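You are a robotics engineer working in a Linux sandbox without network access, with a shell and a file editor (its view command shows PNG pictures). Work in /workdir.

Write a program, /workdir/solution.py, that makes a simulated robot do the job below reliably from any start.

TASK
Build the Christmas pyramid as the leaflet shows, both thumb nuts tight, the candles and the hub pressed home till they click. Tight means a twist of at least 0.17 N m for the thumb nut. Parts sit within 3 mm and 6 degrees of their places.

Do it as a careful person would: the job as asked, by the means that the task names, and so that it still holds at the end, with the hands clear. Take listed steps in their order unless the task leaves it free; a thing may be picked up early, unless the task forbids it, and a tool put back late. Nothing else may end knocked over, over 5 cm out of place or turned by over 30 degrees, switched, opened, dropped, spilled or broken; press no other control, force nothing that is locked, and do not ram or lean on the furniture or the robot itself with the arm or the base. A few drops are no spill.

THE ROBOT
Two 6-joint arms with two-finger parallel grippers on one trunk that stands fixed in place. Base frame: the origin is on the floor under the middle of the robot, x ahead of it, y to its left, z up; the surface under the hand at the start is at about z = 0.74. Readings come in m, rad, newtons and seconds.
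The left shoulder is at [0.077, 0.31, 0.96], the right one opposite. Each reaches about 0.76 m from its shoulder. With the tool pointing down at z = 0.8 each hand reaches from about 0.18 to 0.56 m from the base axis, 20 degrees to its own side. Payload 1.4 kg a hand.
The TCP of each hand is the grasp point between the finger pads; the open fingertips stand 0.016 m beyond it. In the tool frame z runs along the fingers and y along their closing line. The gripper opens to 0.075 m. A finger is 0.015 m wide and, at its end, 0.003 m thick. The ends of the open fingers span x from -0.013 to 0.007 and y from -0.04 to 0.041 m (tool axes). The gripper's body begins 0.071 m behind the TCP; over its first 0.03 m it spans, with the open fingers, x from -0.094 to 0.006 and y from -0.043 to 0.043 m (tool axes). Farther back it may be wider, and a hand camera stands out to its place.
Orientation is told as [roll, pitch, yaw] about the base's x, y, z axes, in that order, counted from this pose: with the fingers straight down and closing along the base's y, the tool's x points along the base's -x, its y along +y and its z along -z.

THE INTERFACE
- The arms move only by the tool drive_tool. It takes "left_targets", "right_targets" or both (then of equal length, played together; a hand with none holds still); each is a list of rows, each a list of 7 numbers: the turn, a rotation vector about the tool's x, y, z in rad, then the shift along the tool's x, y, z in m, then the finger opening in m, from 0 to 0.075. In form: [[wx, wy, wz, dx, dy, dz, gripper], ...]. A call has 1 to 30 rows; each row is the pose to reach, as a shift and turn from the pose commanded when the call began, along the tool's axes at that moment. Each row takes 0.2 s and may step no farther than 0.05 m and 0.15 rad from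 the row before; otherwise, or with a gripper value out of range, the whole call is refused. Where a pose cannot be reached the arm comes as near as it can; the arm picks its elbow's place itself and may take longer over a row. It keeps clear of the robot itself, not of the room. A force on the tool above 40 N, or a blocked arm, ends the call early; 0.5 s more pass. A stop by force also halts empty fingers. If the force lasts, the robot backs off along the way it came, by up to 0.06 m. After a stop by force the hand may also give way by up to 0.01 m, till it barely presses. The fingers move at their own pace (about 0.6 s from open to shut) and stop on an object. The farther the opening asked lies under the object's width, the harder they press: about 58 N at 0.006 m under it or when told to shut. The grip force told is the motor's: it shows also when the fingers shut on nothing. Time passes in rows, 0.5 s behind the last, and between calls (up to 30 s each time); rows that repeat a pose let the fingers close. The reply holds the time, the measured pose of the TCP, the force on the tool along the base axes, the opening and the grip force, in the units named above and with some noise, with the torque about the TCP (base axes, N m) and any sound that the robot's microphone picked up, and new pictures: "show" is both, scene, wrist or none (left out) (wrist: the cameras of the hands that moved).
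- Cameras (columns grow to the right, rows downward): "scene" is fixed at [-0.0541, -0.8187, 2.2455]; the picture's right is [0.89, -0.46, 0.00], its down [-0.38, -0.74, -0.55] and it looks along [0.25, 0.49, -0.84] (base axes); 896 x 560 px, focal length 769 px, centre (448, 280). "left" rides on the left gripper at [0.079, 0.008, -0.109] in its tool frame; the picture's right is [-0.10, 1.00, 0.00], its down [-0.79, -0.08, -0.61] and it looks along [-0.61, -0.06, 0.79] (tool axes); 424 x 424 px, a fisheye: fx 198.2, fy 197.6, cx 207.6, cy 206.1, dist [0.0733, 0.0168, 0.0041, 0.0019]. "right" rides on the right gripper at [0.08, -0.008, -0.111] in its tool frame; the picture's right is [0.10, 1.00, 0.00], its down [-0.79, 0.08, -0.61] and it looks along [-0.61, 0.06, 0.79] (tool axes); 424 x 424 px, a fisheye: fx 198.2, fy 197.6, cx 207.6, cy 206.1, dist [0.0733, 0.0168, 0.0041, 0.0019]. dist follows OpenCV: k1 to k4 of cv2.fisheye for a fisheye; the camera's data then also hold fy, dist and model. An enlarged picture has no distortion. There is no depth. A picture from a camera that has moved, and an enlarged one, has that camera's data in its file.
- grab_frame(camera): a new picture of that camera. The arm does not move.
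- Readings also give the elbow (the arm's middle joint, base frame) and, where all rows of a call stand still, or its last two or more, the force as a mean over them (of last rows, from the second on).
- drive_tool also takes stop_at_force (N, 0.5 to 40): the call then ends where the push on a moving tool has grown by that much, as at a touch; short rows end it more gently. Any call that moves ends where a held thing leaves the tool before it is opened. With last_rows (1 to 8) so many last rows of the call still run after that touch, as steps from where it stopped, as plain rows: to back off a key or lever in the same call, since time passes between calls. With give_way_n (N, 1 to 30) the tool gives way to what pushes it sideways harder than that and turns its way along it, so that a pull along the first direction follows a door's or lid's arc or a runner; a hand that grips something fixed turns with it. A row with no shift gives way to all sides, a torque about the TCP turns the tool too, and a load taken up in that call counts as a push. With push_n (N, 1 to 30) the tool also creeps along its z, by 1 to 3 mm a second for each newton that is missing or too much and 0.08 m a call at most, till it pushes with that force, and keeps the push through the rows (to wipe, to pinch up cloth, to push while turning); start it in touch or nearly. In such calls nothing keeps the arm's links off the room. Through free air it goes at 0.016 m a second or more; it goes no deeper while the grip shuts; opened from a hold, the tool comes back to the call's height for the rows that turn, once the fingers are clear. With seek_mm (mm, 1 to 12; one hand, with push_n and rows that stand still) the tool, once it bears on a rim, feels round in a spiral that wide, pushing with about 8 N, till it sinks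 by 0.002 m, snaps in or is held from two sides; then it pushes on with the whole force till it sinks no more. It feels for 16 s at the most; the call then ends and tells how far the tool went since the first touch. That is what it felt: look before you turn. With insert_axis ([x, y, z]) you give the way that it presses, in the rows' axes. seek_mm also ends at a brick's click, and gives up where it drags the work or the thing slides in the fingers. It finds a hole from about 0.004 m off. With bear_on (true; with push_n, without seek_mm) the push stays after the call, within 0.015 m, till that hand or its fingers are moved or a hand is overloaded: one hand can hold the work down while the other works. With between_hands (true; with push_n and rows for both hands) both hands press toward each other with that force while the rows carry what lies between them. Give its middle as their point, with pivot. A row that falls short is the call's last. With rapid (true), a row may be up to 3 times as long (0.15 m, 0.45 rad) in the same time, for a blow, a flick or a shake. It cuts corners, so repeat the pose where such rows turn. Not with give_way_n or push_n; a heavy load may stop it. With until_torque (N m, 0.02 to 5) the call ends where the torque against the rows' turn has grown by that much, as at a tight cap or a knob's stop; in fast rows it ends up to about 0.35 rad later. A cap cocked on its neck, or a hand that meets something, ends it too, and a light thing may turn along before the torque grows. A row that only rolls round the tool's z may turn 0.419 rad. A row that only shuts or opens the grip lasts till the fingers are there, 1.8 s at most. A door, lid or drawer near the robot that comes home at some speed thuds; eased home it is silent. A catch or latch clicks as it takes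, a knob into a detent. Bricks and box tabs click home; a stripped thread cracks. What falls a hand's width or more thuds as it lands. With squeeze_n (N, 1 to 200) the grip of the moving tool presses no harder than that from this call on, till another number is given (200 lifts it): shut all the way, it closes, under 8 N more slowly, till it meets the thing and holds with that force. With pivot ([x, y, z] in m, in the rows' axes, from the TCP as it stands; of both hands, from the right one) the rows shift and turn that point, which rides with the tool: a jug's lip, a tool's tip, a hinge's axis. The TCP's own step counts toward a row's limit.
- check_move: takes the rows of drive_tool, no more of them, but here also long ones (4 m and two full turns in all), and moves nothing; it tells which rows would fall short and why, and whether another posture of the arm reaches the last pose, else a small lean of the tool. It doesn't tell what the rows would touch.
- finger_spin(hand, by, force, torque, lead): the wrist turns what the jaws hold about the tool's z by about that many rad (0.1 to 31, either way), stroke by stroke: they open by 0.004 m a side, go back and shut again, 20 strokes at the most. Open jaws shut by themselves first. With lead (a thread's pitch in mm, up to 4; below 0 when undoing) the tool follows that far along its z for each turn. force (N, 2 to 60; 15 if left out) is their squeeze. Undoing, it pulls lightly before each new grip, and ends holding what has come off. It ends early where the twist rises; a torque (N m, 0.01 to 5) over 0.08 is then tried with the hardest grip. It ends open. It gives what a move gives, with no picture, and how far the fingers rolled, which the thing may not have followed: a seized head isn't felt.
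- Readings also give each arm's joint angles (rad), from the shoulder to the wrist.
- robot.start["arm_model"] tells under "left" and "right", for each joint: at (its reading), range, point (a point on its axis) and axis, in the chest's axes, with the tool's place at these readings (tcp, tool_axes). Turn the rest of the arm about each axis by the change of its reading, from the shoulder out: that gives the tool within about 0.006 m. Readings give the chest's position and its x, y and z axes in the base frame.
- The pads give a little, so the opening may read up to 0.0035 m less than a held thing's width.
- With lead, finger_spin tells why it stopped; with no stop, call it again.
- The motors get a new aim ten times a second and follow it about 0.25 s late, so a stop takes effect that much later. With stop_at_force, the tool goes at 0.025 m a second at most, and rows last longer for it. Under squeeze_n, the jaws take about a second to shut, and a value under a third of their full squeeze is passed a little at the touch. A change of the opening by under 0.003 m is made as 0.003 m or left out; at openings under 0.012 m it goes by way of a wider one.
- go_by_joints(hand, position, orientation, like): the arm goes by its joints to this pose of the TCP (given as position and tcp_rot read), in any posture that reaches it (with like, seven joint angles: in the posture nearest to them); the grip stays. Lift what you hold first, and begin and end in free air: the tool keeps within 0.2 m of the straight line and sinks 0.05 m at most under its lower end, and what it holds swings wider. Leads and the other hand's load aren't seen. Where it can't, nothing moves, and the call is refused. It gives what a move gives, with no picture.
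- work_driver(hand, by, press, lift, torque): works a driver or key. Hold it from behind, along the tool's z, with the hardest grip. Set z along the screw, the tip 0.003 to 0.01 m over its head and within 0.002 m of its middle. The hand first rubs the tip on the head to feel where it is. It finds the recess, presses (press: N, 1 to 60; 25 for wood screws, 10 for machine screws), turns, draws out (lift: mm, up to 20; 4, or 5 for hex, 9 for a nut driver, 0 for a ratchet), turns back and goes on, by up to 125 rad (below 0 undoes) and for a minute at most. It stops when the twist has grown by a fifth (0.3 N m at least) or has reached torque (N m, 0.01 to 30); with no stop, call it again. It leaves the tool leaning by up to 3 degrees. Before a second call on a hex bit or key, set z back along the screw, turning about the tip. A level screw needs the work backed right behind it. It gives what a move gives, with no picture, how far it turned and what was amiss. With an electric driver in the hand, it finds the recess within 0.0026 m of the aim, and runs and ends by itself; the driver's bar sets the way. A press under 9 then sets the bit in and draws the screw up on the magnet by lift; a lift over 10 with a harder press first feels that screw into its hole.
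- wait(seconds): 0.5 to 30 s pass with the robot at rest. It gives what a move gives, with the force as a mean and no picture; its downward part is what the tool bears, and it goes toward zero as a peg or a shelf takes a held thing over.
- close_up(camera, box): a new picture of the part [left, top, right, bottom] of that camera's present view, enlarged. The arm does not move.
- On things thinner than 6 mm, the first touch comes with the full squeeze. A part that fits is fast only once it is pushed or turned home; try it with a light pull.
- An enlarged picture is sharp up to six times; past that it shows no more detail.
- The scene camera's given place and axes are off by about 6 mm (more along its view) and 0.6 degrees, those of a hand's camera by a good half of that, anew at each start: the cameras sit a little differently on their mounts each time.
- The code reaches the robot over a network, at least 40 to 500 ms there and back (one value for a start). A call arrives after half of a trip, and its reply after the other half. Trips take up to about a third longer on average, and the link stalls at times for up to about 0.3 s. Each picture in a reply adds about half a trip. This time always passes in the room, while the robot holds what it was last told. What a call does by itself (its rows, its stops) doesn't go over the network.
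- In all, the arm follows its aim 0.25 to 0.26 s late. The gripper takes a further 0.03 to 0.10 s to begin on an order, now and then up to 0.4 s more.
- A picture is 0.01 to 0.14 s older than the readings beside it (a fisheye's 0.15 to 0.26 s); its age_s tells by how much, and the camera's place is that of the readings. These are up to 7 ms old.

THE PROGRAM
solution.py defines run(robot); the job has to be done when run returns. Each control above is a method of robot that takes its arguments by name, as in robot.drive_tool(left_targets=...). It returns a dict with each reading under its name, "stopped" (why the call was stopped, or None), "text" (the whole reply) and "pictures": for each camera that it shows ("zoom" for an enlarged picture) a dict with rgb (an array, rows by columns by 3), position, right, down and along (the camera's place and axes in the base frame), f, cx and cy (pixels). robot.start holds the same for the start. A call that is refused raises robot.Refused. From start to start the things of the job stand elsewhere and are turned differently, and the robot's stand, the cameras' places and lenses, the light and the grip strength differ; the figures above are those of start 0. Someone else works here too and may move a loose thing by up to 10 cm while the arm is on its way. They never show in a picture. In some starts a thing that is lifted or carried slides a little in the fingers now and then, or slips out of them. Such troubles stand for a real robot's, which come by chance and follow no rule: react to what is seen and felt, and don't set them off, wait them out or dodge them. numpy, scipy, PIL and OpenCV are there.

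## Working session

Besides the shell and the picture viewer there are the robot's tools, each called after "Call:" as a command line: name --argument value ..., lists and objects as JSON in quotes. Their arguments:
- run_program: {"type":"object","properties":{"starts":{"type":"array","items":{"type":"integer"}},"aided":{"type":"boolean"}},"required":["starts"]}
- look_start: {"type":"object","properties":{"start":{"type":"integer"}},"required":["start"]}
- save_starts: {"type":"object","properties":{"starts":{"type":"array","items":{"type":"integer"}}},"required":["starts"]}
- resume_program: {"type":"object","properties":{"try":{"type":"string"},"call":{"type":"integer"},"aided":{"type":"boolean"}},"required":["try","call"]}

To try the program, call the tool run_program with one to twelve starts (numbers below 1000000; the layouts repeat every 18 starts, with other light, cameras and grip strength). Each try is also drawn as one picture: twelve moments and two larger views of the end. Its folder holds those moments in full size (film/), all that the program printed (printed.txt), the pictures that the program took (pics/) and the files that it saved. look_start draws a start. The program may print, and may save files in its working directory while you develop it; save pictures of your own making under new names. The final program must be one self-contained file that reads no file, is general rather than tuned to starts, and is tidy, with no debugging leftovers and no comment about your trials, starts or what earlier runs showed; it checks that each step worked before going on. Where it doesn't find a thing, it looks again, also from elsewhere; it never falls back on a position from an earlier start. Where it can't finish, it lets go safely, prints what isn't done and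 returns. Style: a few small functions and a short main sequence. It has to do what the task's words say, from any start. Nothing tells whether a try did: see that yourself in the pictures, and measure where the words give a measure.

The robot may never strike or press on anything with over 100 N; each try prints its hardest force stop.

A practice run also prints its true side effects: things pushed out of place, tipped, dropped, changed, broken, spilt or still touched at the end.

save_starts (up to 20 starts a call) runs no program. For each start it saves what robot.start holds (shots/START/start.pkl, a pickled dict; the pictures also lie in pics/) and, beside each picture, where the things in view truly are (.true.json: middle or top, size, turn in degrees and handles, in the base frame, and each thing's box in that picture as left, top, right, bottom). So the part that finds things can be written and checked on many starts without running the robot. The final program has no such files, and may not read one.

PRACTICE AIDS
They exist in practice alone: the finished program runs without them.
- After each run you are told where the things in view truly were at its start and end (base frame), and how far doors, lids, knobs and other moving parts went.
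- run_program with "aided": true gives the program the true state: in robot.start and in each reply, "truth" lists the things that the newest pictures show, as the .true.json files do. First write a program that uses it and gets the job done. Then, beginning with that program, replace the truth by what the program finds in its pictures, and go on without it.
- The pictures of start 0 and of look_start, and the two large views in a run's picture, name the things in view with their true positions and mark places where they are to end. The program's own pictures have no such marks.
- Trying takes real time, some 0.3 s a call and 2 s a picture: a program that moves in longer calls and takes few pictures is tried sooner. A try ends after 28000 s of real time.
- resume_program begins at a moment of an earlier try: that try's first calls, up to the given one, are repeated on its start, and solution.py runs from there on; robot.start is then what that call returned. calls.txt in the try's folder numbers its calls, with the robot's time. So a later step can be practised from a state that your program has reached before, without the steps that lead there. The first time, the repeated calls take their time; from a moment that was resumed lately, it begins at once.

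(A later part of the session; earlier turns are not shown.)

```bash
cd /workdir/dev; cat p01_maths.py p02_shapes.py p03_parts.py
```

```text
"""Builds the Christmas pyramid with two arms and their hand cameras.

Every part has a small solid model. Its edges are matched to the pictures in one
Kalman filter, which also learns how far the soft arms are from their readings.
"""
import os
os.environ.setdefault('OPENBLAS_NUM_THREADS', '1')
from contextlib import contextmanager, suppress
from functools import cache, cached_property
from itertools import islice, product
import cv2
import numpy as np
from numpy import cos, degrees, pi, radians, sin
from numpy.linalg import inv, norm
from scipy.linalg import block_diag
from scipy.spatial import ConvexHull, cKDTree
from scipy.spatial.transform import Rotation

cv2.setNumThreads(1)
MM = 1e-3
X, Y, Z = np.eye(3)
TABLE = 0.74
BOARD_TOP = TABLE + 16 * MM
RANDOM = np.random.default_rng(0)


class Trouble(Exception):
    """A step did not work."""


# ---------------------------------------------------------------- poses

def first(option):
    return option[0]


def unit(v):
    v = np.asarray(v, float)
    return v / np.maximum(norm(v, axis=-1, keepdims=True), 1e-12)


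def frame(rot=None, at=(0, 0, 0)):
    pose = np.eye(4)
    if rot is not None:
        pose[:3, :3] = rot
    pose[:3, 3] = at
    return pose


def rotation(vector):
    return cv2.Rodrigues(np.array(vector, float))[0]


def rotvec(pose):
    return Rotation.from_matrix(pose[:3, :3]).as_rotvec()


def twist_of(pose):
    return np.r_[rotvec(pose), pose[:3, 3]]


def turn(vector, about=(0, 0, 0)):
    rot = rotation(vector)
    return frame(rot, about - rot @ np.asarray(about, float))


def shift(vector):
    return frame(None, vector)


def backed(pose, distance):
    return pose @ shift(-distance * Z)


def raised(pose, height):
    return shift(height * Z) @ pose


def apply(pose, points):
    return np.asarray(points, float) @ pose[:3, :3].T + pose[:3, 3]


def swing(a, b):
    """The smallest rotation vector that takes direction a to direction b."""
    axis = np.cross(a, b)
    angle = np.arctan2(norm(axis), np.dot(a, b))
    return unit(axis if norm(axis) > 1e-9 else np.cross(a, (0.6, 0.8, 0.1))) * angle


def angle_between(a, b):
    return np.arccos(np.clip(np.dot(unit(a), unit(b)), -1, 1))


def bearing(vector):
    return np.arctan2(vector[1], vector[0])


def adjoint(pose):
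    """Maps a small turn and shift in a frame's own axes to a twist about the origin."""
    rot, out = pose[:3, :3], np.zeros((6, 6))
    out[:3, :3] = out[3:, 3:] = rot
    out[3:, :3] = np.cross(pose[:3, 3], rot.T).T
    return out


def blend(a, b, share):
    return frame(a[:3, :3] @ rotation(share * rotvec(inv(a) @ b)), a[:3, 3] + share * (b - a)[:3, 3])


def stride(a, b, length, angle):
    """How many steps of a given length and angle lie between two poses."""
    return max(norm((b - a)[:3, 3]) / length, norm(rotvec(inv(a) @ b)) / angle)


def spread(turns, shifts):
    """Six standard deviations, from degrees and millimetres."""
    return np.r_[radians(turns) * np.ones(3), MM * np.ones(3) * shifts]


# ---------------------------------------------------------------- shapes (sizes in mm)

# Mean and spread of each material's tone: log brightness, log red/green, log green/blue.
TONES = np.array([
    [-0.05, 0.00, 0.00, 0.30, 0.025, 0.025],   # table
    [0.05, 0.255, 0.165, 0.28, 0.025, 0.035],  # pine
    [-0.15, 0.375, 0.385, 0.32, 0.03, 0.06],   # beech
    [-1.10, 1.35, 0.05, 0.40, 0.35, 0.25],     # red
    [-0.50, 0.39, 0.95, 0.42, 0.06, 0.33],     # gold
    [-0.45, 0.19, 0.10, 0.42, 0.06, 0.10],     # steel
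    [-0.05, 0.16, -0.02, 0.30, 0.03, 0.04],    # snow
    [-0.20, 0.24, 0.11, 0.28, 0.035, 0.06],    # wax
    [-1.35, -0.60, 0.45, 0.35, 0.28, 0.17],    # fir
    [-0.70, 0.52, 0.52, 0.30, 0.07, 0.15],     # walnut
    [-1.40, 0.45, 0.35, 0.60, 0.45, 0.40],     # dark: burnt rims, holes
    [-1.60, 0.14, -0.03, 0.45, 0.12, 0.14],    # black
    [-0.15, 0.42, 0.70, 0.40, 0.10, 0.35],     # flame
    [0.00, 0.17, 0.01, 0.35, 0.035, 0.05]])    # paper
TABLETOP, PINE, BEECH, RED, GOLD, STEEL, SNOW, WAX, FIR, WALNUT, DARK, BLACK, FLAME, PAPER = range(14)
DEEPENING = np.zeros((len(TONES), 3))   # wood has a richer colour in the shade
DEEPENING[[PINE, BEECH]] = (0, 0.07, 0.15), (0, 0.18, 0.55)


def circle(radius, z=0.0, at=(0, 0), sides=40):
    a = np.arange(sides) * 2 * pi / sides
    return np.c_[at[0] + radius * cos(a), at[1] + radius * sin(a), np.full(sides, z)]


def rectangle(x0, x1, y0, y1, z=0.0):
    return np.array([[x0, y0, z], [x1, y0, z], [x1, y1, z], [x0, y1, z]], float)


class Shape:
    """A solid made of convex slices, with points along its edges and over its faces."""

    def __init__(self, step=1.5, spacing=2.5):
        self.step, self.spacing, self.edges, self.slices, self.skin = step, spacing, [], [], []

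    def edge(self, a, b, normals, material, crease=False, hole=False):
        count = int(norm(b - a) / self.step + 0.6) or 1
        if norm(b - a) > 1e-6:
            points = (a + np.outer((np.arange(count) + 0.5) / count, b - a)) * MM
            facts = [*unit(b - a), *normals[0], *normals[1], material, crease, hole]
            self.edges.append(np.c_[points, np.tile(facts, (count, 1))])

    def cover(self, ring, other, normals, material):
        along, across = (np.linspace(0, 1, int(norm(d, axis=1).max() / self.spacing) + 2)[:, None, None]
                         for d in (np.roll(ring, -1, 0) - ring, other - ring))
        a, b = (r + along * (np.roll(r, -1, 0) - r) for r in (ring, other))
        points = (a + across[..., None] * (b - a)) * MM
        normals = np.broadcast_to(normals, points.shape).reshape(-1, 3)
        self.skin.append(np.c_[points.reshape(-1, 3), normals, np.full(len(normals), material)])

    def loft(self, rings, material, side=None, creases=()):
        """Joins rings that run anticlockwise, from the bottom up."""
        rings, side = np.array(rings, float), material if side is None else side
        after = np.roll(rings, -1, 1)
        walls = unit(np.cross(after[1:] - rings[:-1], rings[1:] - after[:-1]))
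        up = unit(np.cross(rings[-1], after[-1]).sum(0))
        faces = [np.tile(-up, (len(rings[0]), 1)), *walls, np.tile(up, (len(rings[0]), 1))]
        for k, ring in enumerate(rings):
            for i, corner in enumerate(ring):
                self.edge(corner, after[k, i], (faces[k][i], faces[k + 1][i]), side, k in creases)
                if k:
                    self.edge(rings[k - 1, i], corner, (faces[k][i - 1], faces[k][i]), side)
            if k and np.dot(ring[0] - rings[k - 1, 0], up) > 1e-6:
                normals = np.vstack([faces[k], up, -up])
                corners = np.vstack(rings[k - 1:k + 1]) * MM
                self.slices.append((np.c_[normals, (corners @ normals.T).max(0)], material, side))
                self.cover(rings[k - 1], ring, faces[k], side)
        for k in (0, -1):
            self.cover(rings[k], np.tile(rings[k].mean(0), (len(rings[k]), 1)), faces[k], material)
        return self

    def lathe(self, profile, material, at=(0, 0), sides=32, creases=()):
        return self.loft([circle(r, z, at, sides) for r, z in profile], material, creases=creases)

    def box(self, x0, x1, y0, y1, z0, z1, material, pose=np.eye(4), creases=()):
        return self.loft([apply(pose, rectangle(x0, x1, y0, y1, z)) for z in (z0, z1)], material, creases=creases)

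    def hole(self, outline, normal, material):
        for a, b in zip(outline, np.roll(outline, 1, 0)):
            self.edge(a, b, (normal, unit(outline.mean(0) - (a + b) / 2)), material, hole=True)
        return self

    def done(self):
        edges, skin = np.vstack(self.edges), np.vstack(self.skin)
        self.points, self.tangents, self.one, self.other = np.split(edges[:, :12], 4, axis=1)
        self.material, self.crease, self.is_hole = edges[:, 12].astype(int), *(edges[:, 13:].T > 0)
        most = max(len(s[0]) for s in self.slices)
        self.planes = np.array([np.vstack([p[:1]] * (most - len(p)) + [p]) for p, _, _ in self.slices], 'f4')
        self.paint = np.array([s[1:] for s in self.slices])
        self.middle = (skin[:, :3].min(0) + skin[:, :3].max(0)) / 2
        self.radius = norm(skin[:, :3] - self.middle, axis=1).max()
        cells = np.round(skin[:, :6] / ([self.spacing * MM] * 3 + [1.5] * 3))
        self.skin = skin[np.unique(cells, axis=0, return_index=True)[1]]
        self.cloud = self.skin[:, :3]
        return self

    def cast(self, origin, rays):
        """How far each unit ray goes till it meets the solid, and what it meets."""
        reach, material = np.full(len(rays), np.inf), np.zeros(len(rays), int)
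        offset = self.middle - origin
        near = np.flatnonzero(offset @ offset - np.maximum(rays @ offset, 0) ** 2 < self.radius ** 2)
        if len(near):
            normals = self.planes[..., :3]
            rate = np.tensordot(rays[near].astype('f4'), normals, (1, 2)) + np.float32(1e-9)
            crossing = (self.planes[..., 3] - normals @ origin.astype('f4')) / rate
            entries = np.where(rate < 0, crossing, np.float32(-9))
            entry = entries.max(2)
            entry[(entry > np.where(rate > 0, crossing, np.float32(9)).min(2)) | (entry < 0)] = np.inf
            first, rows = entry.argmin(1), np.arange(len(near))
            on_wall = entries[rows, first].argmax(1) < normals.shape[1] - 2
            reach[near], material[near] = entry[rows, first], self.paint[first, on_wall.astype(int)]
        return reach, material


def base_shape():
    shape = Shape().lathe([(77.65, 0), (77.7, 12.7), (75.6, 15.5)], BEECH, sides=48)
    shape.lathe([(12, 15.5), (11, 28)], GOLD).hole(circle(3.15, 28, sides=16), Z, GOLD)
    for at in (-62, 62):
        shape.lathe([(2.93, 15.5), (2.93, 122.1), (1.7, 124)], STEEL, (0, at), 24)
        shape.lathe([(8.5, 15.5), (11.05, 28.8)], GOLD, (at, 0)).hole(circle(6.15, 28.8, (at, 0), 24), Z, GOLD)
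    return shape


def turntable_shape():
    shape = Shape().lathe([(1.5, 0), (2.95, 1.9), (2.95, 132.1), (1.5, 134)], STEEL, sides=24)
    for at in circle(29, sides=3):
        shape.lathe([(11.1, 21.1), (5.1, 33.4), (8.55, 33.4), (2.8, 44.3), (6, 44.3), (0.5, 56.2)], FIR, at, 16)
    return shape.lathe([(43.6, 10.5), (43.6, 15)], SNOW, sides=48, creases=(1,))


def column_shape():
    half = [(9.2, -43), (9.9, -42.2), (9.9, -30), (7.8, -25.9), (9.4, -21), (7.4, -15.4)]
    shape = Shape().lathe(half + [(8.3, 0)] + [(r, -z) for r, z in half[::-1]], RED)
    return shape.hole(circle(3.6, 43, sides=16), Z, RED).hole(circle(3.6, -43, sides=16), -Z, RED)


def candle_shape():
    return Shape(1).lathe([(5.9, 0), (5.9, 50)], WAX).lathe([(1.6, 50), (3.25, 54.4), (0.6, 64)], FLAME)


def bar_shape():
    corners = np.array([(1, 1), (-1, 1), (-1, -1), (1, -1)]) * (69.7, 5.75)
    outline = np.vstack([circle(6.15, 0, at, 32)[np.arange(8 * k, 8 * k + 9) % 32] for k, at in enumerate(corners)])
    shape = Shape().loft([outline - 5 * Z, outline + 5 * Z], WALNUT)
    for x, face in product((-62, 0, 62), (-1, 1)):
        shape.hole(circle(3.7, 5 * face, (x, 0), 16), face * Z, WALNUT)
    return shape


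def nut_shape():
    shape = Shape(1, 2).lathe([(8, 0), (8.2, 3.2), (12.3, 7.2), (12.3, 18.8), (6, 25)], GOLD, creases=(0, 4))
    return shape.hole(circle(3, sides=16), -Z, GOLD)


def hub_shape():
    shape = Shape(1).lathe([(27, 0), (27, 16.3), (26, 17.4)], RED, sides=48)
    for k in range(6):
        shape.hole(apply(turn(Z * k * pi / 3), rectangle(15.9, 22.2, -3.15, 3.15, 17.4)), Z, RED)
    shape.lathe([(6.5, 17.4), (6.7, 35), (7.8, 40.4), (1, 49.5)], GOLD)
    return shape.hole(circle(3, sides=16), -Z, RED)


def vane_shape():
    shape = Shape(1.5, 2).box(-5, 36.8, -4.4, 4.4, 0, 16, BEECH, creases=(1,))
    shape.loft([rectangle(-w, w, -w, w, z) for w, z in ((2, -11), (2.9, -10), (2.9, 0))], BEECH)
    blade = [(32.9, -7), (78.9, -20), (88.9, -14), (88.9, 14), (78.9, 20), (32.9, 7)]
    pitch = frame(rotation(X * pi / 6), 12 * Z)
    return shape.loft([apply(pitch, np.c_[blade, [z] * 6]) for z in (-1.5, 1.5)], PINE, DARK, creases=(0, 1))


def board_shape():
    return Shape(3, 4).box(-139.9, 139.9, -104.8, 104.8, 0, 16, PINE)


def leaflet_shape():
    shape = Shape(5, 7).box(0, 2, -213, 213, 0, 298, PAPER, turn(Y * radians(28)))
    return shape.box(0, 174, -213, 213, 0, 2, PAPER)


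def finger_shape(side):
    """A finger in the tool's axes, with its pad at y = 0."""
    levels = [(-63, -91, 10, 2.8, 22), (-51, -91, 9.8, 2.8, 21.5), (-44, -65, 9.3, 2.1, 19), (-34, -47, 8.7, 1.3, 15),
              (-18, -32, 7.7, 0, 9), (-2, -18, 6.9, 0, 5.2), (16, -5.5, 6, 0, 2.7)]
    return Shape(1, 4).loft([rectangle(x0, x1, *sorted((side * y0, side * y1)), z)
                             for z, x0, x1, y0, y1 in levels], BLACK)


def palm_shape(side):
    shape = Shape(9, 11).box(-98, 10, -43, 43, -89, -62, BLACK).box(-96, -76, -20, 20, -110, -89, BLACK)
    shape.lathe([(30, -200), (30, -89)], BLACK, (-44, 0), 16)
    return shape.box(-15, 76, 8 * side - 6, 8 * side + 6, -128, -116, BLACK)


def lens_shape(side):
    return Shape(9, 11).box(74, 100, 8 * side - 13, 8 * side + 13, -134, -108, BLACK)


SHAPES = {make.__name__[:-6]: make().done() for make in (
    base_shape, turntable_shape, column_shape, candle_shape, bar_shape, nut_shape, hub_shape, vane_shape,
    board_shape, leaflet_shape)}
KIT = dict(base=1, board=2, leaflet=1, turntable=1, hub=1, column=2, bar=1, nut=2, vane=6, candle=2)
CLICKING = 'candle', 'hub'
```

```bash
cd /workdir/dev; cat p04_filter.py p06_arm.py
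```

```text
# ---------------------------------------------------------------- the filter

class Belief:
    """The joint covariance of all bodies' small errors."""

    def __init__(self):
        self.cov, self.bodies = np.zeros((0, 0)), []

    def add(self, body, doubt):
        self.cov = block_diag(self.cov, np.diag(np.square(doubt)))
        self.bodies.append(body)
        return slice(len(self.cov) - len(doubt), len(self.cov))

    def estimates(self):
        return [body.local for body in self.bodies]

    def step(self, estimates, change):
        for body, local in zip(self.bodies, estimates):
            body.local = body.stepped(local, change[body.slot])

    @contextmanager
    def on_trial(self):
        """What is learned within is dropped again."""
        estimates, cov = self.estimates(), self.cov.copy()
        yield
        self.step(estimates, np.zeros(len(cov)))
        self.cov = cov

    def absorb(self, estimates, link, information, pull):
        """Takes in a measurement of link @ errors that is given by its normal equations."""
        shared = self.cov @ link.T
        gain = shared @ inv(np.eye(len(link)) + information @ link @ shared)
        self.step(estimates, gain @ pull)
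        self.cov -= gain @ information @ shared.T
        self.cov = (self.cov + self.cov.T) / 2


class Body:
    """Something with an uncertain pose in the frame of its parent, or of the room."""

    def __init__(self, belief, local, doubt, parent=None):
        self.belief, self.local, self.parent = belief, local, parent
        self.slot = belief.add(self, doubt)

    @property
    def pose(self):
        return self.parent.pose @ self.local if self.parent else self.local

    def stepped(self, local, change):
        return local @ frame(rotation(change[:3]), change[3:])

    def twist(self):
        """How each error in the belief moves this body."""
        twist = self.parent.twist() if self.parent else np.zeros((6, len(self.belief.cov)))
        twist[:, self.slot] += adjoint(self.pose)
        return twist

    def link(self, other):
        """How each error moves this body against another one, in its own axes."""
        return adjoint(inv(self.pose)) @ (self.twist() - (other.twist() if other else 0))

    def loosen(self, doubt, about=None):
        axes = np.eye(6) if about is None else adjoint(inv(self.pose) @ about)
        self.belief.cov[self.slot, self.slot] += axes @ np.diag(np.square(doubt)) @ axes.T

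    def fade(self, share):
        self.belief.cov[self.slot] *= share
        self.belief.cov[:, self.slot] *= share

    def put(self, local, doubt, parent=None):
        self.local, self.parent = local, parent
        self.fade(0)
        self.loosen(doubt)

    def attach(self, parent):
        change = np.eye(len(self.belief.cov))
        change[self.slot] = self.link(parent)
        self.belief.cov = change @ self.belief.cov @ change.T
        self.local, self.parent = inv(parent.pose) @ self.pose if parent else self.pose, parent

    def tie(self, pose, doubt, other=None):
        """Takes in that the body is at this pose, as far as the doubt in its own axes allows."""
        weight = np.diag(doubt ** -2.0)
        self.belief.absorb(self.belief.estimates(), self.link(other), weight, weight @ twist_of(inv(self.pose) @ pose))


class Part(Body):
    """It is known once it is found, fitted while it sits in its seat, and fast once it has clicked or is tight."""

    def __init__(self, belief, kind, shape=None):
        super().__init__(belief, np.eye(4), np.zeros(6))
        self.kind, self.shape, self.turned = kind, shape or SHAPES[kind], 0
        self.known = self.fitted = self.fast = False

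    @property
    def load(self):
        return [body for body in self.belief.bodies if body.parent is self]

    @property
    def middle(self):
        return apply(self.pose, self.shape.middle)

    @property
    def cloud(self):
        return apply(self.pose, self.shape.cloud)

    def surrounds(self, point):
        offset = apply(inv(self.pose), point) - self.shape.middle
        return (np.abs(offset) < np.ptp(self.shape.cloud, axis=0) / 2 + 4 * MM).all()

    def forget(self):
        self.put(self.pose, np.zeros(6))
        self.known = self.fitted = False

    def unsettle(self, scale=1):
        """Allows for the ways in which the part may have moved unseen."""
        if self.kind in ('base', 'board', 'leaflet') and not self.parent:
            self.loosen(scale * spread((0.1, 0.1, 5), (5, 5, 0.1)))
        elif self.fitted:
            self.loosen(spread((1, 1, 12 * scale if self.kind == 'turntable' else 1), (0.3, 0.3, 1)))
            self.parent.unsettle(scale)
        elif self.parent:
            self.loosen(scale * spread((2, 7, 2), (3, 0.7, 4)), self.parent.pose)
        else:
            self.loosen(scale * spread(5, (4, 4, 2)), shift(self.middle))

    @property
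    def solid(self):
        return self.shape, self.pose


# ---------------------------------------------------------------- the arms

DOWN = np.diag([-1.0, 1, -1])
JOINT_PLACES = np.array([[0.06, 0, 0], [0.08, 0, 0], [0.08, 0, 0.264], [0.325, 0, 0.324], [0.325, 0, 0.25],
                         [0.325, 0, 0.2147]])
JOINT_ZERO = np.array([0, 0, pi / 2, pi / 2, pi / 2, 0])
JOINT_LOW = np.array([-1.5, -1.0, 0.45, -1.536, 0.035, -2.059])
JOINT_HIGH = np.array([1.5, 2.06, 3.05, 1.536, 3.107, 2.059])
STIFFNESS = np.array([80.0, 80, 80, 10, 10, 10])
DRAW_IN = np.array([0, -0.49, 1, -0.51, 0, 0])   # bends the elbow, keeping the tool's bearing and pitch
LIFT = np.array([0, -0.25, -0.6, 0.5, 0, 0])
MOST_LEAD = 0.118
BALL = unit([corner for corner in product((-1, 0, 1), repeat=3) if any(corner)])


def tool_pose(position, roll=0, pitch=0, yaw=0):
    return frame(Rotation.from_euler('xyz', (roll, pitch, yaw)).as_matrix() @ DOWN, position)


class Linkage(Body):
    """An arm's joints. Its estimates: each joint's offset, sag under weight and play, and the shoulder's shift."""

    def __init__(self, belief, side, chest):
        guess = np.r_[np.zeros(6), 0, 2, 1.5, 10, 10, 0, 2, 0, 0, 0, 1.5, 1.2, 0, 0, 0] * 1e-3
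        doubt = np.r_[15, 15, 15, 35, 35, 35, 0, 1, 1, 6, 8, 0, 1, 0.6, 0.6, 1, 1.5, 1.5, 2, 2, 2] * 1e-3
        super().__init__(belief, guess, doubt)
        self.side, self.shoulder = side, chest + 0.3 * side * Y
        self.axes = np.array([-side * Z, Y, Y, Y, side * X, side * Z])
        self.cached = None, None

    def stepped(self, local, change):
        return local + change

    def chain(self, joints):
        """The tool's pose, and a point on each joint's axis with its direction."""
        pose, places, axes = shift(self.shoulder), [], []
        for place, axis, angle in zip(JOINT_PLACES, self.axes, joints - JOINT_ZERO):
            places.append(apply(pose, place))
            axes.append(pose[:3, :3] @ axis)
            pose = pose @ turn(axis * angle, place)
        return pose @ frame(DOWN, (0.281, 0, 0.0837)), np.array(places), np.array(axes)

    def solve(self, poses):
        """The joints for poses of the tool; where one is too far, the elbow comes out straight."""
        x, y, z = ((poses @ (-0.044, 0, -0.1663, 1))[..., :3] - self.shoulder - JOINT_PLACES[0]).T
        heading, (ahead, left, top) = np.arctan2(y, x), (poses[..., :3, :3] @ DOWN).T.swapaxes(0, 1)
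        ahead, left = cos(heading) * ahead + sin(heading) * left, cos(heading) * left - sin(heading) * ahead
        pitch, roll, spin = np.arctan2(ahead[2], top[2]), -np.arcsin(left[2].clip(-1, 1)), np.arctan2(*left[:2])
        out, up = np.hypot(x, y) - 0.02 + 0.074 * sin(pitch), z + 0.074 * cos(pitch)
        upper, fore = 0.264, np.hypot(0.245, 0.06)
        bend = np.arccos(np.clip((out ** 2 + up ** 2 - upper ** 2 - fore ** 2) / (2 * upper * fore), -1, 1))
        lean = np.arctan2(out, up) - np.arctan2(fore * sin(bend), upper + fore * cos(bend))
        elbow = bend + np.arctan2(0.06, 0.245)
        return np.array([-self.side * heading, lean, elbow, pitch + pi - lean - elbow,
                         pi / 2 + self.side * roll, self.side * spin]).T

    def bends(self, joints, play):
        """How much each estimate turns each joint."""
        tool, places, axes = self.chain(joints)
        middles = [*((places[1:3] + places[2:4]) / 2), places[3], places[4], apply(tool, (-0.044, 0, -0.1))]
        weights = -9.81 * np.outer([1.0, 0.9, 0.4, 0.45, 0.8], Z)
        load = [np.cross(middles[max(j - 1, 0):] - places[j], weights[max(j - 1, 0):]).sum(0) @ axes[j]
                for j in range(6)]
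        return np.hstack([np.eye(6), np.diag(load), -np.diag(play)])

    def read(self, joints, reading, play):
        self.joints, self.reading, self.play = joints, reading, play
        self.bending, self.cached = self.bends(joints, play), (None, None)
        self.remainder = inv(self.chain(joints)[0]) @ reading

    def bent(self):
        if self.cached[0] is not self.local:
            self.cached = self.local, self.chain(self.joints + self.bending @ self.local[:18])
        return self.cached[1]

    @property
    def pose(self):
        return shift(self.local[18:]) @ self.bent()[0] @ self.remainder

    def twist(self):
        _, places, axes = self.bent()
        twist = np.zeros((6, len(self.belief.cov)))
        twist[:, self.slot] = np.c_[np.c_[axes, np.cross(places, axes)].T @ self.bending, np.eye(6)[:, 3:]]
        return twist

    def reading_for(self, true, play=np.zeros(6)):
        return true - self.bends(true, play) @ self.local[:18]


def slack_after(state, steps, gap):
    """Which side of its gap each joint lies on after each step."""
    states = []
    for step in steps:
        state = np.clip(state + step / gap, -1, 1)
        states.append(state)
    return np.array(states)


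class Arm:
    def __init__(self, robot, belief, name):
        self.robot, self.name, self.side = robot, name, 1 if name == 'left' else -1
        self.linkage = Linkage(belief, self.side, np.array(robot.start['chest position']))
        self.hand = Body(belief, np.eye(4), spread(0.2, 0.8), self.linkage)
        self.linkage.read(*self.posture(robot.start), np.zeros(6))
        self.held = self.grasp = self.twin = None
        self.mishaps = []
        self.note(robot.start)
        self.aim, self.sure, self.opening = self.linkage.reading, False, min(self.width, 0.075)
        self.lag, self.droop = np.array([4.4, 12, 9, 9, 10, 7]) * 1e-3, np.array([0, -2, 0, 0, 0, 0]) * 1e-3
        picture = robot.start['pictures'][name]
        axes = Rotation.from_matrix(np.c_[picture['right'], picture['down'], picture['along']]).as_matrix()
        self.camera = Body(belief, inv(self.aim) @ frame(axes, picture['position']), spread(0.4, 3), self.hand)
        self.lens, self.white = View(picture), 0
        self.fingers = [Part(belief, 'finger', finger_shape(side).done()) for side in (-1, 1)]
        self.palm, self.casing = palm_shape(self.side).done(), lens_shape(self.side).done()
        self.place_fingers()

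    @property
    def pose(self):
        return self.hand.pose

    @property
    def joints(self):
        return self.solve(self.pose)

    @property
    def motors(self):
        return self.linkage.solve(self.linkage.reading)

    def solve(self, pose):
        return self.linkage.solve(shift(-self.linkage.local[18:]) @ pose @ inv(self.hand.local))

    def pose_at(self, joints):
        return shift(self.linkage.local[18:]) @ self.linkage.chain(joints)[0] @ self.hand.local

    def motors_at(self, poses):
        return self.solve(poses) - self.linkage.bending @ self.linkage.local[:18]

    def awkwardness(self, poses):
        """A cost for poses of the tool, which grows near the joints' limits and as the elbow gets straight."""
        motors = self.motors_at(poses)
        leeway = np.minimum(motors - JOINT_LOW, JOINT_HIGH - motors).min(-1)
        cost = (3 * np.maximum(0.23 - leeway, 0) + 1.2 * np.maximum(1.45 - motors[..., 2], 0)
                + 0.1 * np.abs(motors[..., 5]) + 0.2 * np.abs(motors[..., 4] - pi / 2))
        return np.where(leeway > 0.03, cost, np.inf)

    def misgiving(self, poses):
        """A cost for poses of the tool like those in which something has gone wrong."""
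        scale = np.array([0.3, 0.3, 0.3, 0.06])
        return sum(np.exp(-np.square((poses - mishap) / scale).sum((1, 2))) for mishap in self.mishaps)

    def trunk_gap(self, motors, opening):
        """How much nearer the hand may be told to come to the robot's own trunk and shoulders."""
        x, y, z = np.abs(apply(self.linkage.chain(motors)[0], self.skin(opening))).T
        trunk = norm(np.maximum([x - 0.15, y - 0.44, z - 0.845], 0), axis=0) - 0.035
        shoulders = norm([x - 0.06, y - 0.3, np.maximum(z - 0.98, 0)], axis=0) - 0.1
        return min(trunk.min(), shoulders.min())

    def posture(self, reply):
        joints = np.delete(reply[self.name + '_joint angles'], 2)
        told = tool_pose(reply[self.name + '_position'], *reply[self.name + '_tcp_rot'])
        return joints, frame(blend(told, self.linkage.chain(joints)[0], 0.5)[:3, :3], told[:3, 3])

    def note(self, reply):
        self.width = reply[self.name + '_gripper_width']
        self.torque = reply[self.name + '_wrist_torque'][2]
        if self.held and self.held.kind in CLICKING:
            self.held.fast |= 'snap' in reply['text'] or 'click' in reply['text']

    def place_fingers(self):
        for side, finger in zip((-1, 1), self.fingers):
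            finger.put(shift(side * self.width / 2 * Y), spread(0.05, (0.1, 0.3, 0.1)), self.hand)

    def moved(self, reply, path=()):
        """Takes in the readings after a move along a path of joint angles."""
        joints, reading = self.posture(reply)
        steps = np.diff([self.motors, *path, self.linkage.solve(reading)], axis=0)
        self.linkage.read(joints, reading, slack_after(self.linkage.play, steps, 0.003)[-1])
        kept = np.exp(-norm(steps.sum(0)) / 0.5)
        self.hand.local = blend(np.eye(4), self.hand.local, kept)
        self.hand.fade(kept)
        self.hand.loosen(np.hypot(np.sqrt(1 - kept ** 2) * spread(0.2, 0.8), spread(0.06, 0.15)))
        self.note(reply)
        self.place_fingers()

    def drive(self, aims, path=(), **options):
        """Tells the arm some joint angles, one for each row. It goes on if a hand that carries nothing lost touch."""
        poses, aims = [self.aim], np.array([self.linkage.solve(self.aim), *aims])
        aims = np.clip(aims + np.maximum(JOINT_LOW[2] - aims[:, 2:3], 0) * DRAW_IN, JOINT_LOW, JOINT_HIGH)
        for last, joints in zip(aims, aims[1:]):
            count = int(1.05 * stride(poses[-1], self.linkage.chain(joints)[0], 0.05, 0.15)) + 1
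            poses += [self.linkage.chain(between)[0] for between in np.linspace(last, joints, count + 1)[1:]]
        for start in range(1, len(poses), 30):
            rows = [[*map(float, twist_of(inv(self.aim) @ pose)), float(self.opening)] for pose in poses[start:][:30]]
            reply = self.robot.drive_tool(**{self.name + '_targets': rows}, **options)
            self.aim = poses[start:][:30][-1]
            self.note(reply)
            dev_call(self, poses, options, reply)  #DEV
            if reply['stopped'] or 'out of reach' in reply['text']:
                self.interrupted(reply)
                self.twin.interrupted(reply)
                if any(f'{arm.name} hand): the held thing' in reply['text'] and not arm.held for arm in (self, self.twin)):
                    return self.drive(aims[norm(aims - self.motors, axis=1).argmin():], **options)
                raise Trouble(f'the {self.name} hand was stopped: {reply["stopped"] or "out of reach"}')
        self.moved(reply, path)
        return reply

    def interrupted(self, reply):
        self.moved(reply)
        self.hand.loosen(spread(0.3, 1))
        self.aim, self.sure = self.linkage.reading, False

    def pin_aim(self):
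        """Rows count from the pose last told, so after a stop that pose is told anew."""
        angles = Rotation.from_matrix(self.aim[:3, :3] @ DOWN).as_euler('xyz')
        with suppress(self.robot.Refused):
            reply = self.robot.go_by_joints(hand=self.name, position=self.aim[:3, 3].tolist(),
                                            orientation=angles.tolist())
            dev_call(self, [self.aim], dict(pin=1), reply)  #DEV
            self.moved(reply)
            self.sure = not reply['stopped']

    @property
    def lead(self):
        return self.linkage.solve(self.aim) - self.motors

    def follow(self, path, rest=0, free=True, **options):
        """Drives along true joint angles, leading each motor by the lag of its friction, which it learns."""
        steps = np.diff([self.joints, *path], axis=0)
        plays = slack_after(self.linkage.play, steps, 0.003)
        motors = np.array([self.linkage.reading_for(*state) for state in zip(path, plays)])
        sides = slack_after(np.clip((self.lead - self.droop) / self.lag, -1, 1), steps, 0.0015)
        aims = motors + self.droop + sides * self.lag
        reply = self.drive([*aims, *aims[-1:].repeat(rest, 0)], motors[:-2], **options)
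        miss = self.lead - self.droop - sides[-1] * self.lag
        dev_log('     miss', (miss * 1000).round(0), sides[-1].round(1), (self.pose - self.pose_at(path[-1]))[:3, 3] * 1000)  #DEV
        if free and self.sure:
            telling = (np.abs(slack_after(np.zeros(6), steps, 0.012)[-1]) == 1) * np.clip(miss, -0.008, 0.008)
            self.lag = np.maximum(self.lag + 0.1 * telling * sides[-1], 0.002)
            self.droop = self.droop + 0.1 * telling
        return reply

    def lead_for(self, force, pose, at):
        """How far the soft joints must be led for a point in the tool's axes to push straight down."""
        _, places, axes = self.linkage.chain(self.solve(pose))
        lead = np.cross(axes, apply(pose, at) - places) @ (-force * Z) / STIFFNESS
        return self.droop + lead + np.clip(lead, -self.lag, self.lag)

    def can_bear(self, force, pose, at):
        """The arm counts as blocked where it is told a pose too far from the one that it is in."""
        lead = self.lead_for(force, pose, at)
        return (norm((self.pose_at(self.solve(pose) + lead) - pose)[:3, 3]) < MOST_LEAD
                and self.trunk_gap(self.motors_at(pose) + lead, 0) > 5 * MM)

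    def bear(self, force):
        """Pushes the held part straight down."""
        start = self.linkage.solve(self.aim)
        end = self.motors + self.lead_for(force, self.pose, self.held.local[:3, 3])
        self.drive([*np.linspace(start, end, int(np.abs(end - start).max() / 0.035) + 3)[1:], end])

    def slide(self, *poses, pace=10 * MM, **options):
        """Moves the tool along straight lines."""
        path = []
        for a, b in zip([self.pose, *poses], poses):
            count = int(stride(a, b, pace, 0.07)) + 2
            path += [self.solve(blend(a, b, share)) for share in np.linspace(0, 1, count + 1)[1:]]
        return self.follow(path, **options)

    def sweep(self, corners, **options):
        """Moves by the joints through some postures, starting and ending gently."""
        corners = np.array([self.joints, *corners])
        fine = np.vstack([np.linspace(a, b, 12, endpoint=False) for a, b in zip(corners, corners[1:])] + [corners[-1]])
        poses = [self.pose_at(joints) for joints in fine]
        rows = np.cumsum([0] + [stride(a, b, 0.03, 0.1) + 1e-6 for a, b in zip(poses, poses[1:])])
        speeds = np.r_[0.4, np.ones(int(rows[-1])), 0.6, 0.25]
        marks = np.cumsum(speeds) / speeds.sum() * rows[-1]
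        return self.follow(np.transpose([np.interp(marks, rows, joint) for joint in fine.T]), **options)

    def grip(self, opening, **options):
        """Eases the arm where it is, and moves the fingers till they are there or hold something."""
        self.opening = np.clip(opening, 0, 0.075)
        for _ in range(3):
            reply = self.drive([self.motors + self.droop], **options)
            if abs(self.width - self.opening) < 3 * MM or reply[self.name + '_gripper_force'] > 10:
                break

    def rest(self):
        self.note(self.robot.wait(seconds=0.5))
        self.place_fingers()

    def solids(self):
        return [(self.palm, self.pose)] + [finger.solid for finger in self.fingers]

    def balls(self, joints):
        """Middles of balls that hold the links from the elbow to the wrist."""
        _, places, axes = self.linkage.chain(joints)
        return np.vstack([np.linspace(places[2], places[3], 7),
                          np.linspace(places[4], places[4] + 0.06 * self.side * axes[4], 3)])

    def skin(self, opening):
        """Points over the hand in the tool's axes."""
        fingers = [finger.shape.cloud + side * opening / 2 * Y for side, finger in zip((-1, 1), self.fingers)]
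        return np.vstack([*fingers, self.palm.cloud, self.casing.cloud])

    def box_round(self, points):
        """The square of the camera's picture that holds some points."""
        pixels = self.lens.project(apply(inv(self.camera.pose), points))
        side = int(np.clip(np.ptp(pixels, axis=0).max() + 16, 72, 280))
        corner = np.clip((pixels.min(0) + pixels.max(0) - side) / 2, 2, self.lens.size - side - 2).astype(int)
        return [*corner.tolist(), *(corner + side).tolist()]

    def picture(self, box=None):
        if box is None:
            return self.robot.grab_frame(camera=self.name)['pictures'][self.name]
        return self.robot.close_up(camera=self.name, box=box)['pictures']['zoom']

    def shoot(self, points=None):
        """A new view of the camera, enlarged round some points if they are given."""
        return View(self.picture(None if points is None else self.box_round(points)), self.camera, self.white)

    def obstacle(self, pose):
        balls = self.balls(self.solve(pose))[:, None] + 0.055 * BALL
        return np.vstack([apply(pose, self.skin(self.width)), balls.reshape(-1, 3)])
```

```bash
cd /workdir/dev; cat p07_world.py p09_plan.py
```

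```text
# ---------------------------------------------------------------- the world

GOOD_FIT = 0.55

# Where the left hand looks from, the right one opposite: x, y, z, and roll, pitch, yaw in degrees.
SURVEY = np.array([[0.30, 0.27, 0.99, 0, 0, 0], [0.38, 0.22, 0.98, 0, -5, 65], [0.44, 0.26, 0.99, 0, -12, 0],
                   [0.50, 0.26, 0.98, 10, -12, -75], [0.39, 0.08, 0.98, 0, -12, -20], [0.33, 0.25, 0.98, 0, 0, -70]])
TILES = None, [78, 56, 208, 186], [208, 56, 338, 186]


class World:
    def __init__(self, robot):
        self.robot, self.belief = robot, Belief()
        self.arms = self.left, self.right = [Arm(robot, self.belief, name) for name in ('left', 'right')]
        self.left.twin, self.right.twin = self.right, self.left
        self.parts = [Part(self.belief, kind) for kind, count in KIT.items() for _ in range(count)]
        self.base, self.rim = self.all('base')[0], None
        self.spot, *self.eyes = [Body(self.belief, np.eye(4), np.zeros(6)) for _ in range(1 + 2 * len(SURVEY))]

    def all(self, kind):
        return [part for part in self.parts if part.kind == kind]

    def missing(self, kind):
        return [part for part in self.all(kind) if not part.known]

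    def known(self):
        return [part for part in self.parts if part.known]

    def solids(self, view):
        """All that may hide things in a view; in an older view the hand has been masked out instead."""
        hands = self.left.solids() + self.right.solids() if view.camera.parent else []
        return [part.solid for part in self.known()] + hands

    def nearer_arm(self, part):
        return self.left if part.middle[1] > self.base.middle[1] else self.right

    def inside(self, points):
        """How far points lie inside the table's edge."""
        return -(points[..., :2] @ self.rim[:, :2].T + self.rim[:, 2]).max(-1)

    def floor(self, points):
        """The height of the table or the board under each point."""
        over = [(np.abs(apply(inv(board.pose), points)[:, :2]) < (0.14, 0.105)).all(1) for board in self.all('board')]
        return np.where(np.any(over, axis=0), BOARD_TOP, TABLE)

    def sunk(self, kind, pose):
        """How deep each point of a loose part would lie in the table or a board, but for those that go in holes."""
        cloud = SHAPES[kind].cloud
        points = apply(pose, cloud[cloud[:, 2] > -0.5 * MM] if kind == 'vane' else cloud)
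        return (self.floor(points) - points[:, 2]) * (kind in ('bar', 'nut', 'hub', 'vane'))

    def track(self, view, part):
        """Fits a part as if it had stayed and, where that is poor, as if it had moved; keeps a good fit."""
        fit, cov = Fit(self, part, view), self.belief.cov.copy()
        for scale, good in ((1, 0.8), (3, GOOD_FIT)):
            if part.kind != 'finger' and fit.share < good and fit.expected > 20:
                kept, self.belief.cov = self.belief.cov, cov.copy()
                part.unsettle(scale)
                loose = Fit(self, part, view)
                if (loose.share > max(fit.share + 0.05 + 4 / fit.expected, GOOD_FIT + 0.03 * scale)
                        and loose.count > 0.6 * fit.expected):
                    fit = loose
                    DEV['fits'].append(f'MOVED{scale}')  #DEV
                else:
                    self.belief.cov = kept
        dev_fit(self, fit)  #DEV
        if fit.share > GOOD_FIT:
            fit.keep()
        return fit.share > GOOD_FIT - 0.1 * (part in (self.left.held, self.right.held))

    def see(self, view, parts):
        """Fits parts to a view, one after the other; tells which of them were found there."""
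        found = [part for part in parts if self.track(view, part)]
        dev_views(self, view, parts, found)  #DEV
        return found


class Room:
    """What one arm must keep clear of, as things stand now."""

    def __init__(self, world, arm, other_poses=None, but=None):
        self.arm, self.floor, self.skins, other = arm, world.floor, {}, arm.twin
        clouds = [part.cloud for part in world.known() if part not in (arm.held, but)]
        clouds += [other.obstacle(pose) for pose in ([other.pose] if other_poses is None else other_poses)]
        self.tree = cKDTree(np.vstack(clouds), balanced_tree=False)
        self.load = apply(arm.held.local, arm.held.shape.cloud[::3]) if arm.held else None

    def distances(self, points):
        nearest = self.tree.query(points, distance_upper_bound=0.025)[0]
        return np.min([nearest, points[:, 2] - self.floor(points) + MM, points[:, 0] - 0.11], axis=0).clip(None, 0.025)

    def gap(self, pose, opening, loaded=False, care=1):
        """The arm's least distance from things beyond a margin, which grows away from the fingertips."""
        if opening not in self.skins:
            skin = self.arm.skin(opening)
            self.skins[opening] = skin, np.clip(0.07 * norm(skin * (1, 0, 1) - 0.016 * Z, axis=1) + 2 * MM, 0, 0.011)
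        skin, margin = self.skins[opening]
        gaps = [self.distances(apply(pose, skin)) - care * margin,
                self.arm.trunk_gap(self.arm.motors_at(pose), opening) - care * 0.011,
                self.tree.query(self.arm.balls(self.arm.solve(pose)), distance_upper_bound=0.08)[0] - 0.05]
        if loaded and self.load is not None:
            gaps.append(self.distances(apply(pose, self.load)) - 3 * MM)
        return min(gap.min() for gap in gaps)

    def passable(self, corners, opening, end_gaps):
        """Whether a way by the joints is free; more room is asked for away from its ends."""
        corners = np.array(corners)
        way = np.vstack([np.linspace(a, b, int(np.abs(b - a) @ (25, 25, 20, 14, 12, 7)) + 3)[1:]
                         for a, b in zip(corners, corners[1:])])[:-1]
        for joints in way[RANDOM.permutation(len(way))]:
            wanted = min(0.012, *(gap - MM + 0.02 * norm(joints - end) for gap, end in zip(end_gaps, corners[[0, -1]])))
            if self.gap(self.arm.pose_at(joints), opening, True) < wanted:
                return False
        return True


def get_clear(room, arm):
    """Takes a hand that is all but touching something a little way to where it has most room."""
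    def ease(pose):
        gaps = [room.gap(blend(arm.pose, pose, share), arm.width, True) for share in (0.25, 0.6, 1)]
        return sum(gaps) - 2 * MM * min(arm.awkwardness(pose), 5)

    if room.gap(arm.pose, arm.width, True) < 0:
        dev_log('GET CLEAR', arm.name, room.gap(arm.pose, arm.width, True))  #DEV
        arm.slide(max([shift(0.02 * way) @ arm.pose for way in BALL], key=ease), pace=6 * MM, free=False)


def detours(arm, pose):
    """Postures to pass on the way to a pose: none, then ever higher ones, then ones that also back off from the ends."""
    yield np.zeros((0, 6))
    for height in range(1, 7):
        yield arm.solve(np.array([arm.pose, pose])) + 0.12 * height * LIFT
    for size in np.linspace(0.3, 1.3, 150):
        away, near = [arm.solve(shift(size * RANDOM.normal(0.05 * Z, 0.035)) @ backed(end, size * RANDOM.uniform(0, 0.1)))
                      for end in (arm.pose, pose)]
        yield [away, *([away, near] + RANDOM.uniform(0, 0.7) * LIFT + RANDOM.normal(0, 0.12 * size, (2, 6))), near]


def travel(world, arm, pose, opening=None, rest=1):
    """Takes the hand to a pose by a free way, with its fingers going to an opening."""
    room, opening = Room(world, arm), arm.opening if opening is None else opening
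    if opening < arm.opening - 0.02:
        arm.grip(opening)
    get_clear(room, arm)
    if not arm.sure:
        arm.pin_aim()
    widest = max(arm.width, opening)
    end_gaps = [min(room.gap(at, widest, True), 4 * MM) for at in (arm.pose, pose)]
    attempt = -1  #DEV
    for vias in detours(arm, pose):
        attempt += 1  #DEV
        corners = [*np.clip(vias, JOINT_LOW + 0.08, JOINT_HIGH - 0.08), arm.solve(pose)]
        if room.passable([arm.joints, *corners], widest, end_gaps):
            dev_log('travel', arm.name, attempt, np.array(end_gaps) * 1000)  #DEV
            arm.opening = opening
            return arm.sweep(corners, rest=rest)
    raise Trouble(f'the {arm.name} hand has no free way')


def park(world, arm):
    pose = tool_pose((0.26, 0.42 * arm.side, 0.99), yaw=0.5 * arm.side)
    if norm(arm.pose[:3, 3] - pose[:3, 3]) > 0.03:
        travel(world, arm, pose)


# ---------------------------------------------------------------- grasps

SPINS = [turn(Z * k * pi / 12) for k in range(24)]
FLIPS = [np.eye(4), turn(Z * pi), turn(X * pi), turn(Y * pi)]
SYMMETRIES = dict(base=FLIPS[:1], turntable=SPINS, candle=SPINS, nut=SPINS, hub=SPINS, vane=FLIPS[:1], bar=FLIPS,
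                  column=[flip @ spin for flip in FLIPS[::2] for spin in SPINS])

# Where each part may be pinched: x and z on it, how far the fingertips pass that point, its width there, a cost.
# A vane's stock may also be pinched from edge to edge, by a roll in degrees about its length.
PINCHES = dict(base=[(62, 25, 5, 22, 0), (-62, 25, 5, 22, 0)],
               turntable=[(0, 82, 14, 6, 0), (0, 122, 9, 6, 0.5)],
               candle=[(0, 38, 11, 11.8, 0), (0, 38, 3.5, 11.8, 0.3), (0, 12, 3.5, 11.8, 1)],
               column=[(0, 36, 11, 20, 0), (0, 36, 6, 20, 0.2), (0, 0, 6, 18, 0.6)],
               bar=[(0, 0, 2.5, 24, 0), (0, 0, 1, 24, 0.2), (31, 0, 2.5, 24, 0.4), (50, 0, 2, 24, 0.8)],
               nut=[(0, 13, 5, 24.6, 0), (0, 13, 2.5, 24.6, 0.4)],
               hub=[(0, 29, 9, 14, 0), (0, 32, 8, 14, 0.15), (0, 35, 5, 14, 0.4), (0, 9, 5, 54, 0.7)],
               vane=[(8, 9, 5.5, 8.8, 0), (8, 11, 3.5, 8.8, 0.3), (8, 13, 2.5, 8.8, 0.7), (24, 10, 3.5, 8.8, 1),
                     (24, 5, 3, 8.8, 1), (8, 5, 3, 8.8, 1.2), (0, -7, 3.5, 5.8, 1), (18, 8, 4.5, 16, 2, 90),
                     *[(18, 8, 4.5, 18, 2.5, roll) for roll in (45, 65, 115, 135)]])
CLEAR = dict(base=30, turntable=76, candle=48, column=34, bar=60, nut=34, hub=42, vane=36)
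PRESSES = 20, 26, 33


class Grasp:
    """A pose of the tool in a part's frame."""

    def __init__(self, kind, pose, width, depth, cost):
        self.kind, self.pose, self.width, self.depth, self.cost = kind, pose, width, depth, cost
        self.clear = CLEAR[kind] * MM
        self.wide, self.ajar = round(width + 0.011, 4), round(width + 0.008, 4)

    def at(self, pose):
        return Grasp(self.kind, pose, self.width, self.depth, self.cost)


@cache
def grasps(kind):
    """All pinches of a part in which nothing but the pads touches it, the best first."""
    found, yaws = [], dict(vane=(0, 180), base=range(0, 360, 30), bar=(0, 180)).get(kind, (0,))
    hand = np.vstack([finger_shape(1).done().cloud, palm_shape(1).done().cloud])
    tree = cKDTree(hand)
    for (x, z, depth, width, cost, *roll), pitch, yaw in product(PINCHES[kind], radians(range(-180, 180, 15)), yaws):
        pinch = frame(rotation(X * radians(sum(roll))), (x * MM, 0, z * MM))
        pose = pinch @ backed(tool_pose(0, 0, pitch, radians(yaw)), (16 - depth) * MM)
        cloud = apply(inv(pose), SHAPES[kind].cloud)
        cloud[:, 1] = np.abs(cloud[:, 1]) - width * MM / 2
        beside = cloud[(cloud[:, 1] > MM) | (cloud[:, 2] < -0.055)]
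        if not len(beside) or tree.query(beside, distance_upper_bound=0.01)[0].min() > 2.5 * MM:
            found.append(Grasp(kind, pose, width * MM, depth * MM, cost + min(abs(pitch), 1.2 if not roll else pi - abs(pitch))))
    return sorted(found, key=lambda grasp: grasp.cost)


def rough_grasps(part):
    """Level pinches of a nut whichever way it lies, for it is nearly a ball."""
    return [Grasp('nut', inv(part.pose) @ backed(tool_pose(part.middle, 0, pitch, yaw), 0.012), 0.026, 0.004, 9)
            for pitch, yaw in product(radians((-35, -45, -55)), radians(range(-60, 61, 20))) if part.kind == 'nut']


def easiest(room, poses, opening, clear, rise, suits=np.any):
    """Of some tool poses, the cost and number of the best one that the hand can back away from and rise from."""
    poses = np.array(poses)
    ways = np.array([poses, raised(poses, rise), backed(poses, 0.015), backed(poses, clear)])
    costs = np.max([room.arm.awkwardness(way) for way in ways], axis=0) + room.arm.misgiving(poses)
    costs[(poses[:, 2, :3] @ room.arm.skin(opening)[::5].T).min(1) + poses[:, 2, 3] < TABLE - MM] = np.inf
    for care, k in product((1, 0.4), np.argsort(costs)[:np.isfinite(costs).sum()]):
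        if suits(poses[k]) and all(room.gap(pose, opening, care=care) > 0 for pose in ways[:, k]):
            return costs[k] + 1.3 * (1 - care), k
    return np.inf, None


def pick_cost(room, part, grasp):
    """The cost of taking a part from where it lies, and the grasp turned as suits best."""
    turned = [grasp.at(symmetry @ grasp.pose) for symmetry in SYMMETRIES[part.kind]]
    cost, k = easiest(room, [part.pose @ option.pose for option in turned], grasp.wide, grasp.clear, 0.03)
    return cost, turned[k or 0]


def put_cost(room, step, grasp):
    """The cost of putting a part held so in a seat, and its best pose there on the host."""
    def strong_enough(pose):
        return step.kind not in CLICKING or room.arm.can_bear(PRESSES[0], pose, inv(grasp.pose)[:3, 3])

    goals = step.goals()
    cost, k = easiest(room, step.host.pose @ goals @ grasp.pose, grasp.ajar, grasp.clear, step.rise, strong_enough)
    return cost + grasp.cost, goals[k or 0]


def hand_sweep(arm, grasp):
    """Points that the hand passes as it opens and backs away, in the part's frame."""
    return np.vstack([apply(backed(grasp.pose, distance), arm.skin(opening))
                      for distance, opening in ((0, grasp.width), (0, grasp.wide), (0.012, grasp.wide))])


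def relays(giver, held, takers):
    """Those of the other hand's grasps, each with a cost, that leave the giver's fingers room."""
    tree = cKDTree(hand_sweep(giver, held))
    for cost, grasp in takers:
        sweep = hand_sweep(giver.twin, grasp)[::3]
        margin = np.minimum(3 * MM + 0.1 * norm(sweep - grasp.pose[:3, 3], axis=1), 0.015)
        for symmetry in SYMMETRIES[grasp.kind][::2 if len(SYMMETRIES[grasp.kind]) > 4 else 1]:
            if (tree.query(apply(symmetry, sweep), distance_upper_bound=0.016)[0] > margin).all():
                yield cost, grasp.at(symmetry @ grasp.pose)


def rated_grasps(world, arm, part, step):
    """All of an arm's grasps by how well they serve to put a part in its seat."""
    room = Room(world, arm, [], part)
    costs = [min(put_cost(room, step, grasp)[0], 10 + grasp.cost) for grasp in grasps(part.kind)]
    return sorted(zip(costs, grasps(part.kind)), key=first)


def plan_pick(world, part, step):
    """The arm and grasp for a part: one that also serves to put it in its seat, else one to hand it over with."""
    best, others = (np.inf, None, None), []
    for arm in world.nearer_arm(part), world.nearer_arm(part).twin:
        room, without = Room(world, arm, []), Room(world, arm, [], part)
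        for grasp in grasps(part.kind) + rough_grasps(part):
            if grasp.cost < best[0]:
                cost, turned = pick_cost(room, part, grasp)
                if cost + grasp.cost < best[0]:
                    others.append((cost + 0.5 * grasp.cost, arm, turned))
                    best = min(best, (cost + put_cost(without, step, turned)[0], arm, turned), key=first)
    if best[0] > 3.5 and others:
        takers = {arm: rated_grasps(world, arm.twin, part, step) for arm in {option[1] for option in others}}
        best = min([best] + [(cost + 1.5 + next(relays(arm, grasp, takers[arm]), [20])[0], arm, grasp)
                             for cost, arm, grasp in sorted(others, key=first)[:24]], key=first)
        DEV['relay'] = True  #DEV
    if best[1] is None:
        raise Trouble(f'no hand can take the {part.kind} where it lies')
    dev_log('plan', part.kind, best[1].name, '%.2f' % best[0], dev_fmt(best[2].pose), DEV.pop('relay', ''))  #DEV
    return best[1:]


def meeting_pose(world, giver, grasp):
    """Where the giver may hold its part so that the other hand can take it with a grasp."""
    places = RANDOM.uniform((0.3, -0.2, TABLE + 0.1), (0.5, 0.2, TABLE + 0.33), (30000, 3))
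    poses = frames(Rotation.random(len(places), RANDOM).as_rotvec(), places)
    gives, takes = poses @ inv(giver.held.local), poses @ grasp.pose
    costs = 2 * places[:, 2] + sum(np.maximum(arm.awkwardness(tools), arm.awkwardness(backed(tools, grasp.clear)))
                                   for arm, tools in ((giver, gives), (giver.twin, takes)))
    room = Room(world, giver, [])
    for k in np.argsort(costs)[:min(np.isfinite(costs).sum(), 150)]:
        if all(room.gap(backed(gives[k], distance), grasp.wide, True) > 0.008 for distance in (0, grasp.clear)):
            beside = Room(world, giver.twin, [gives[k]], giver.held)
            if beside.gap(takes[k], grasp.wide) > 0 and beside.gap(backed(takes[k], grasp.clear), grasp.wide) > 0.008:
                dev_log('meeting', '%.2f' % costs[k], places[k], giver.solve(gives[k]), giver.twin.solve(takes[k]))  #DEV
                return gives[k]
```

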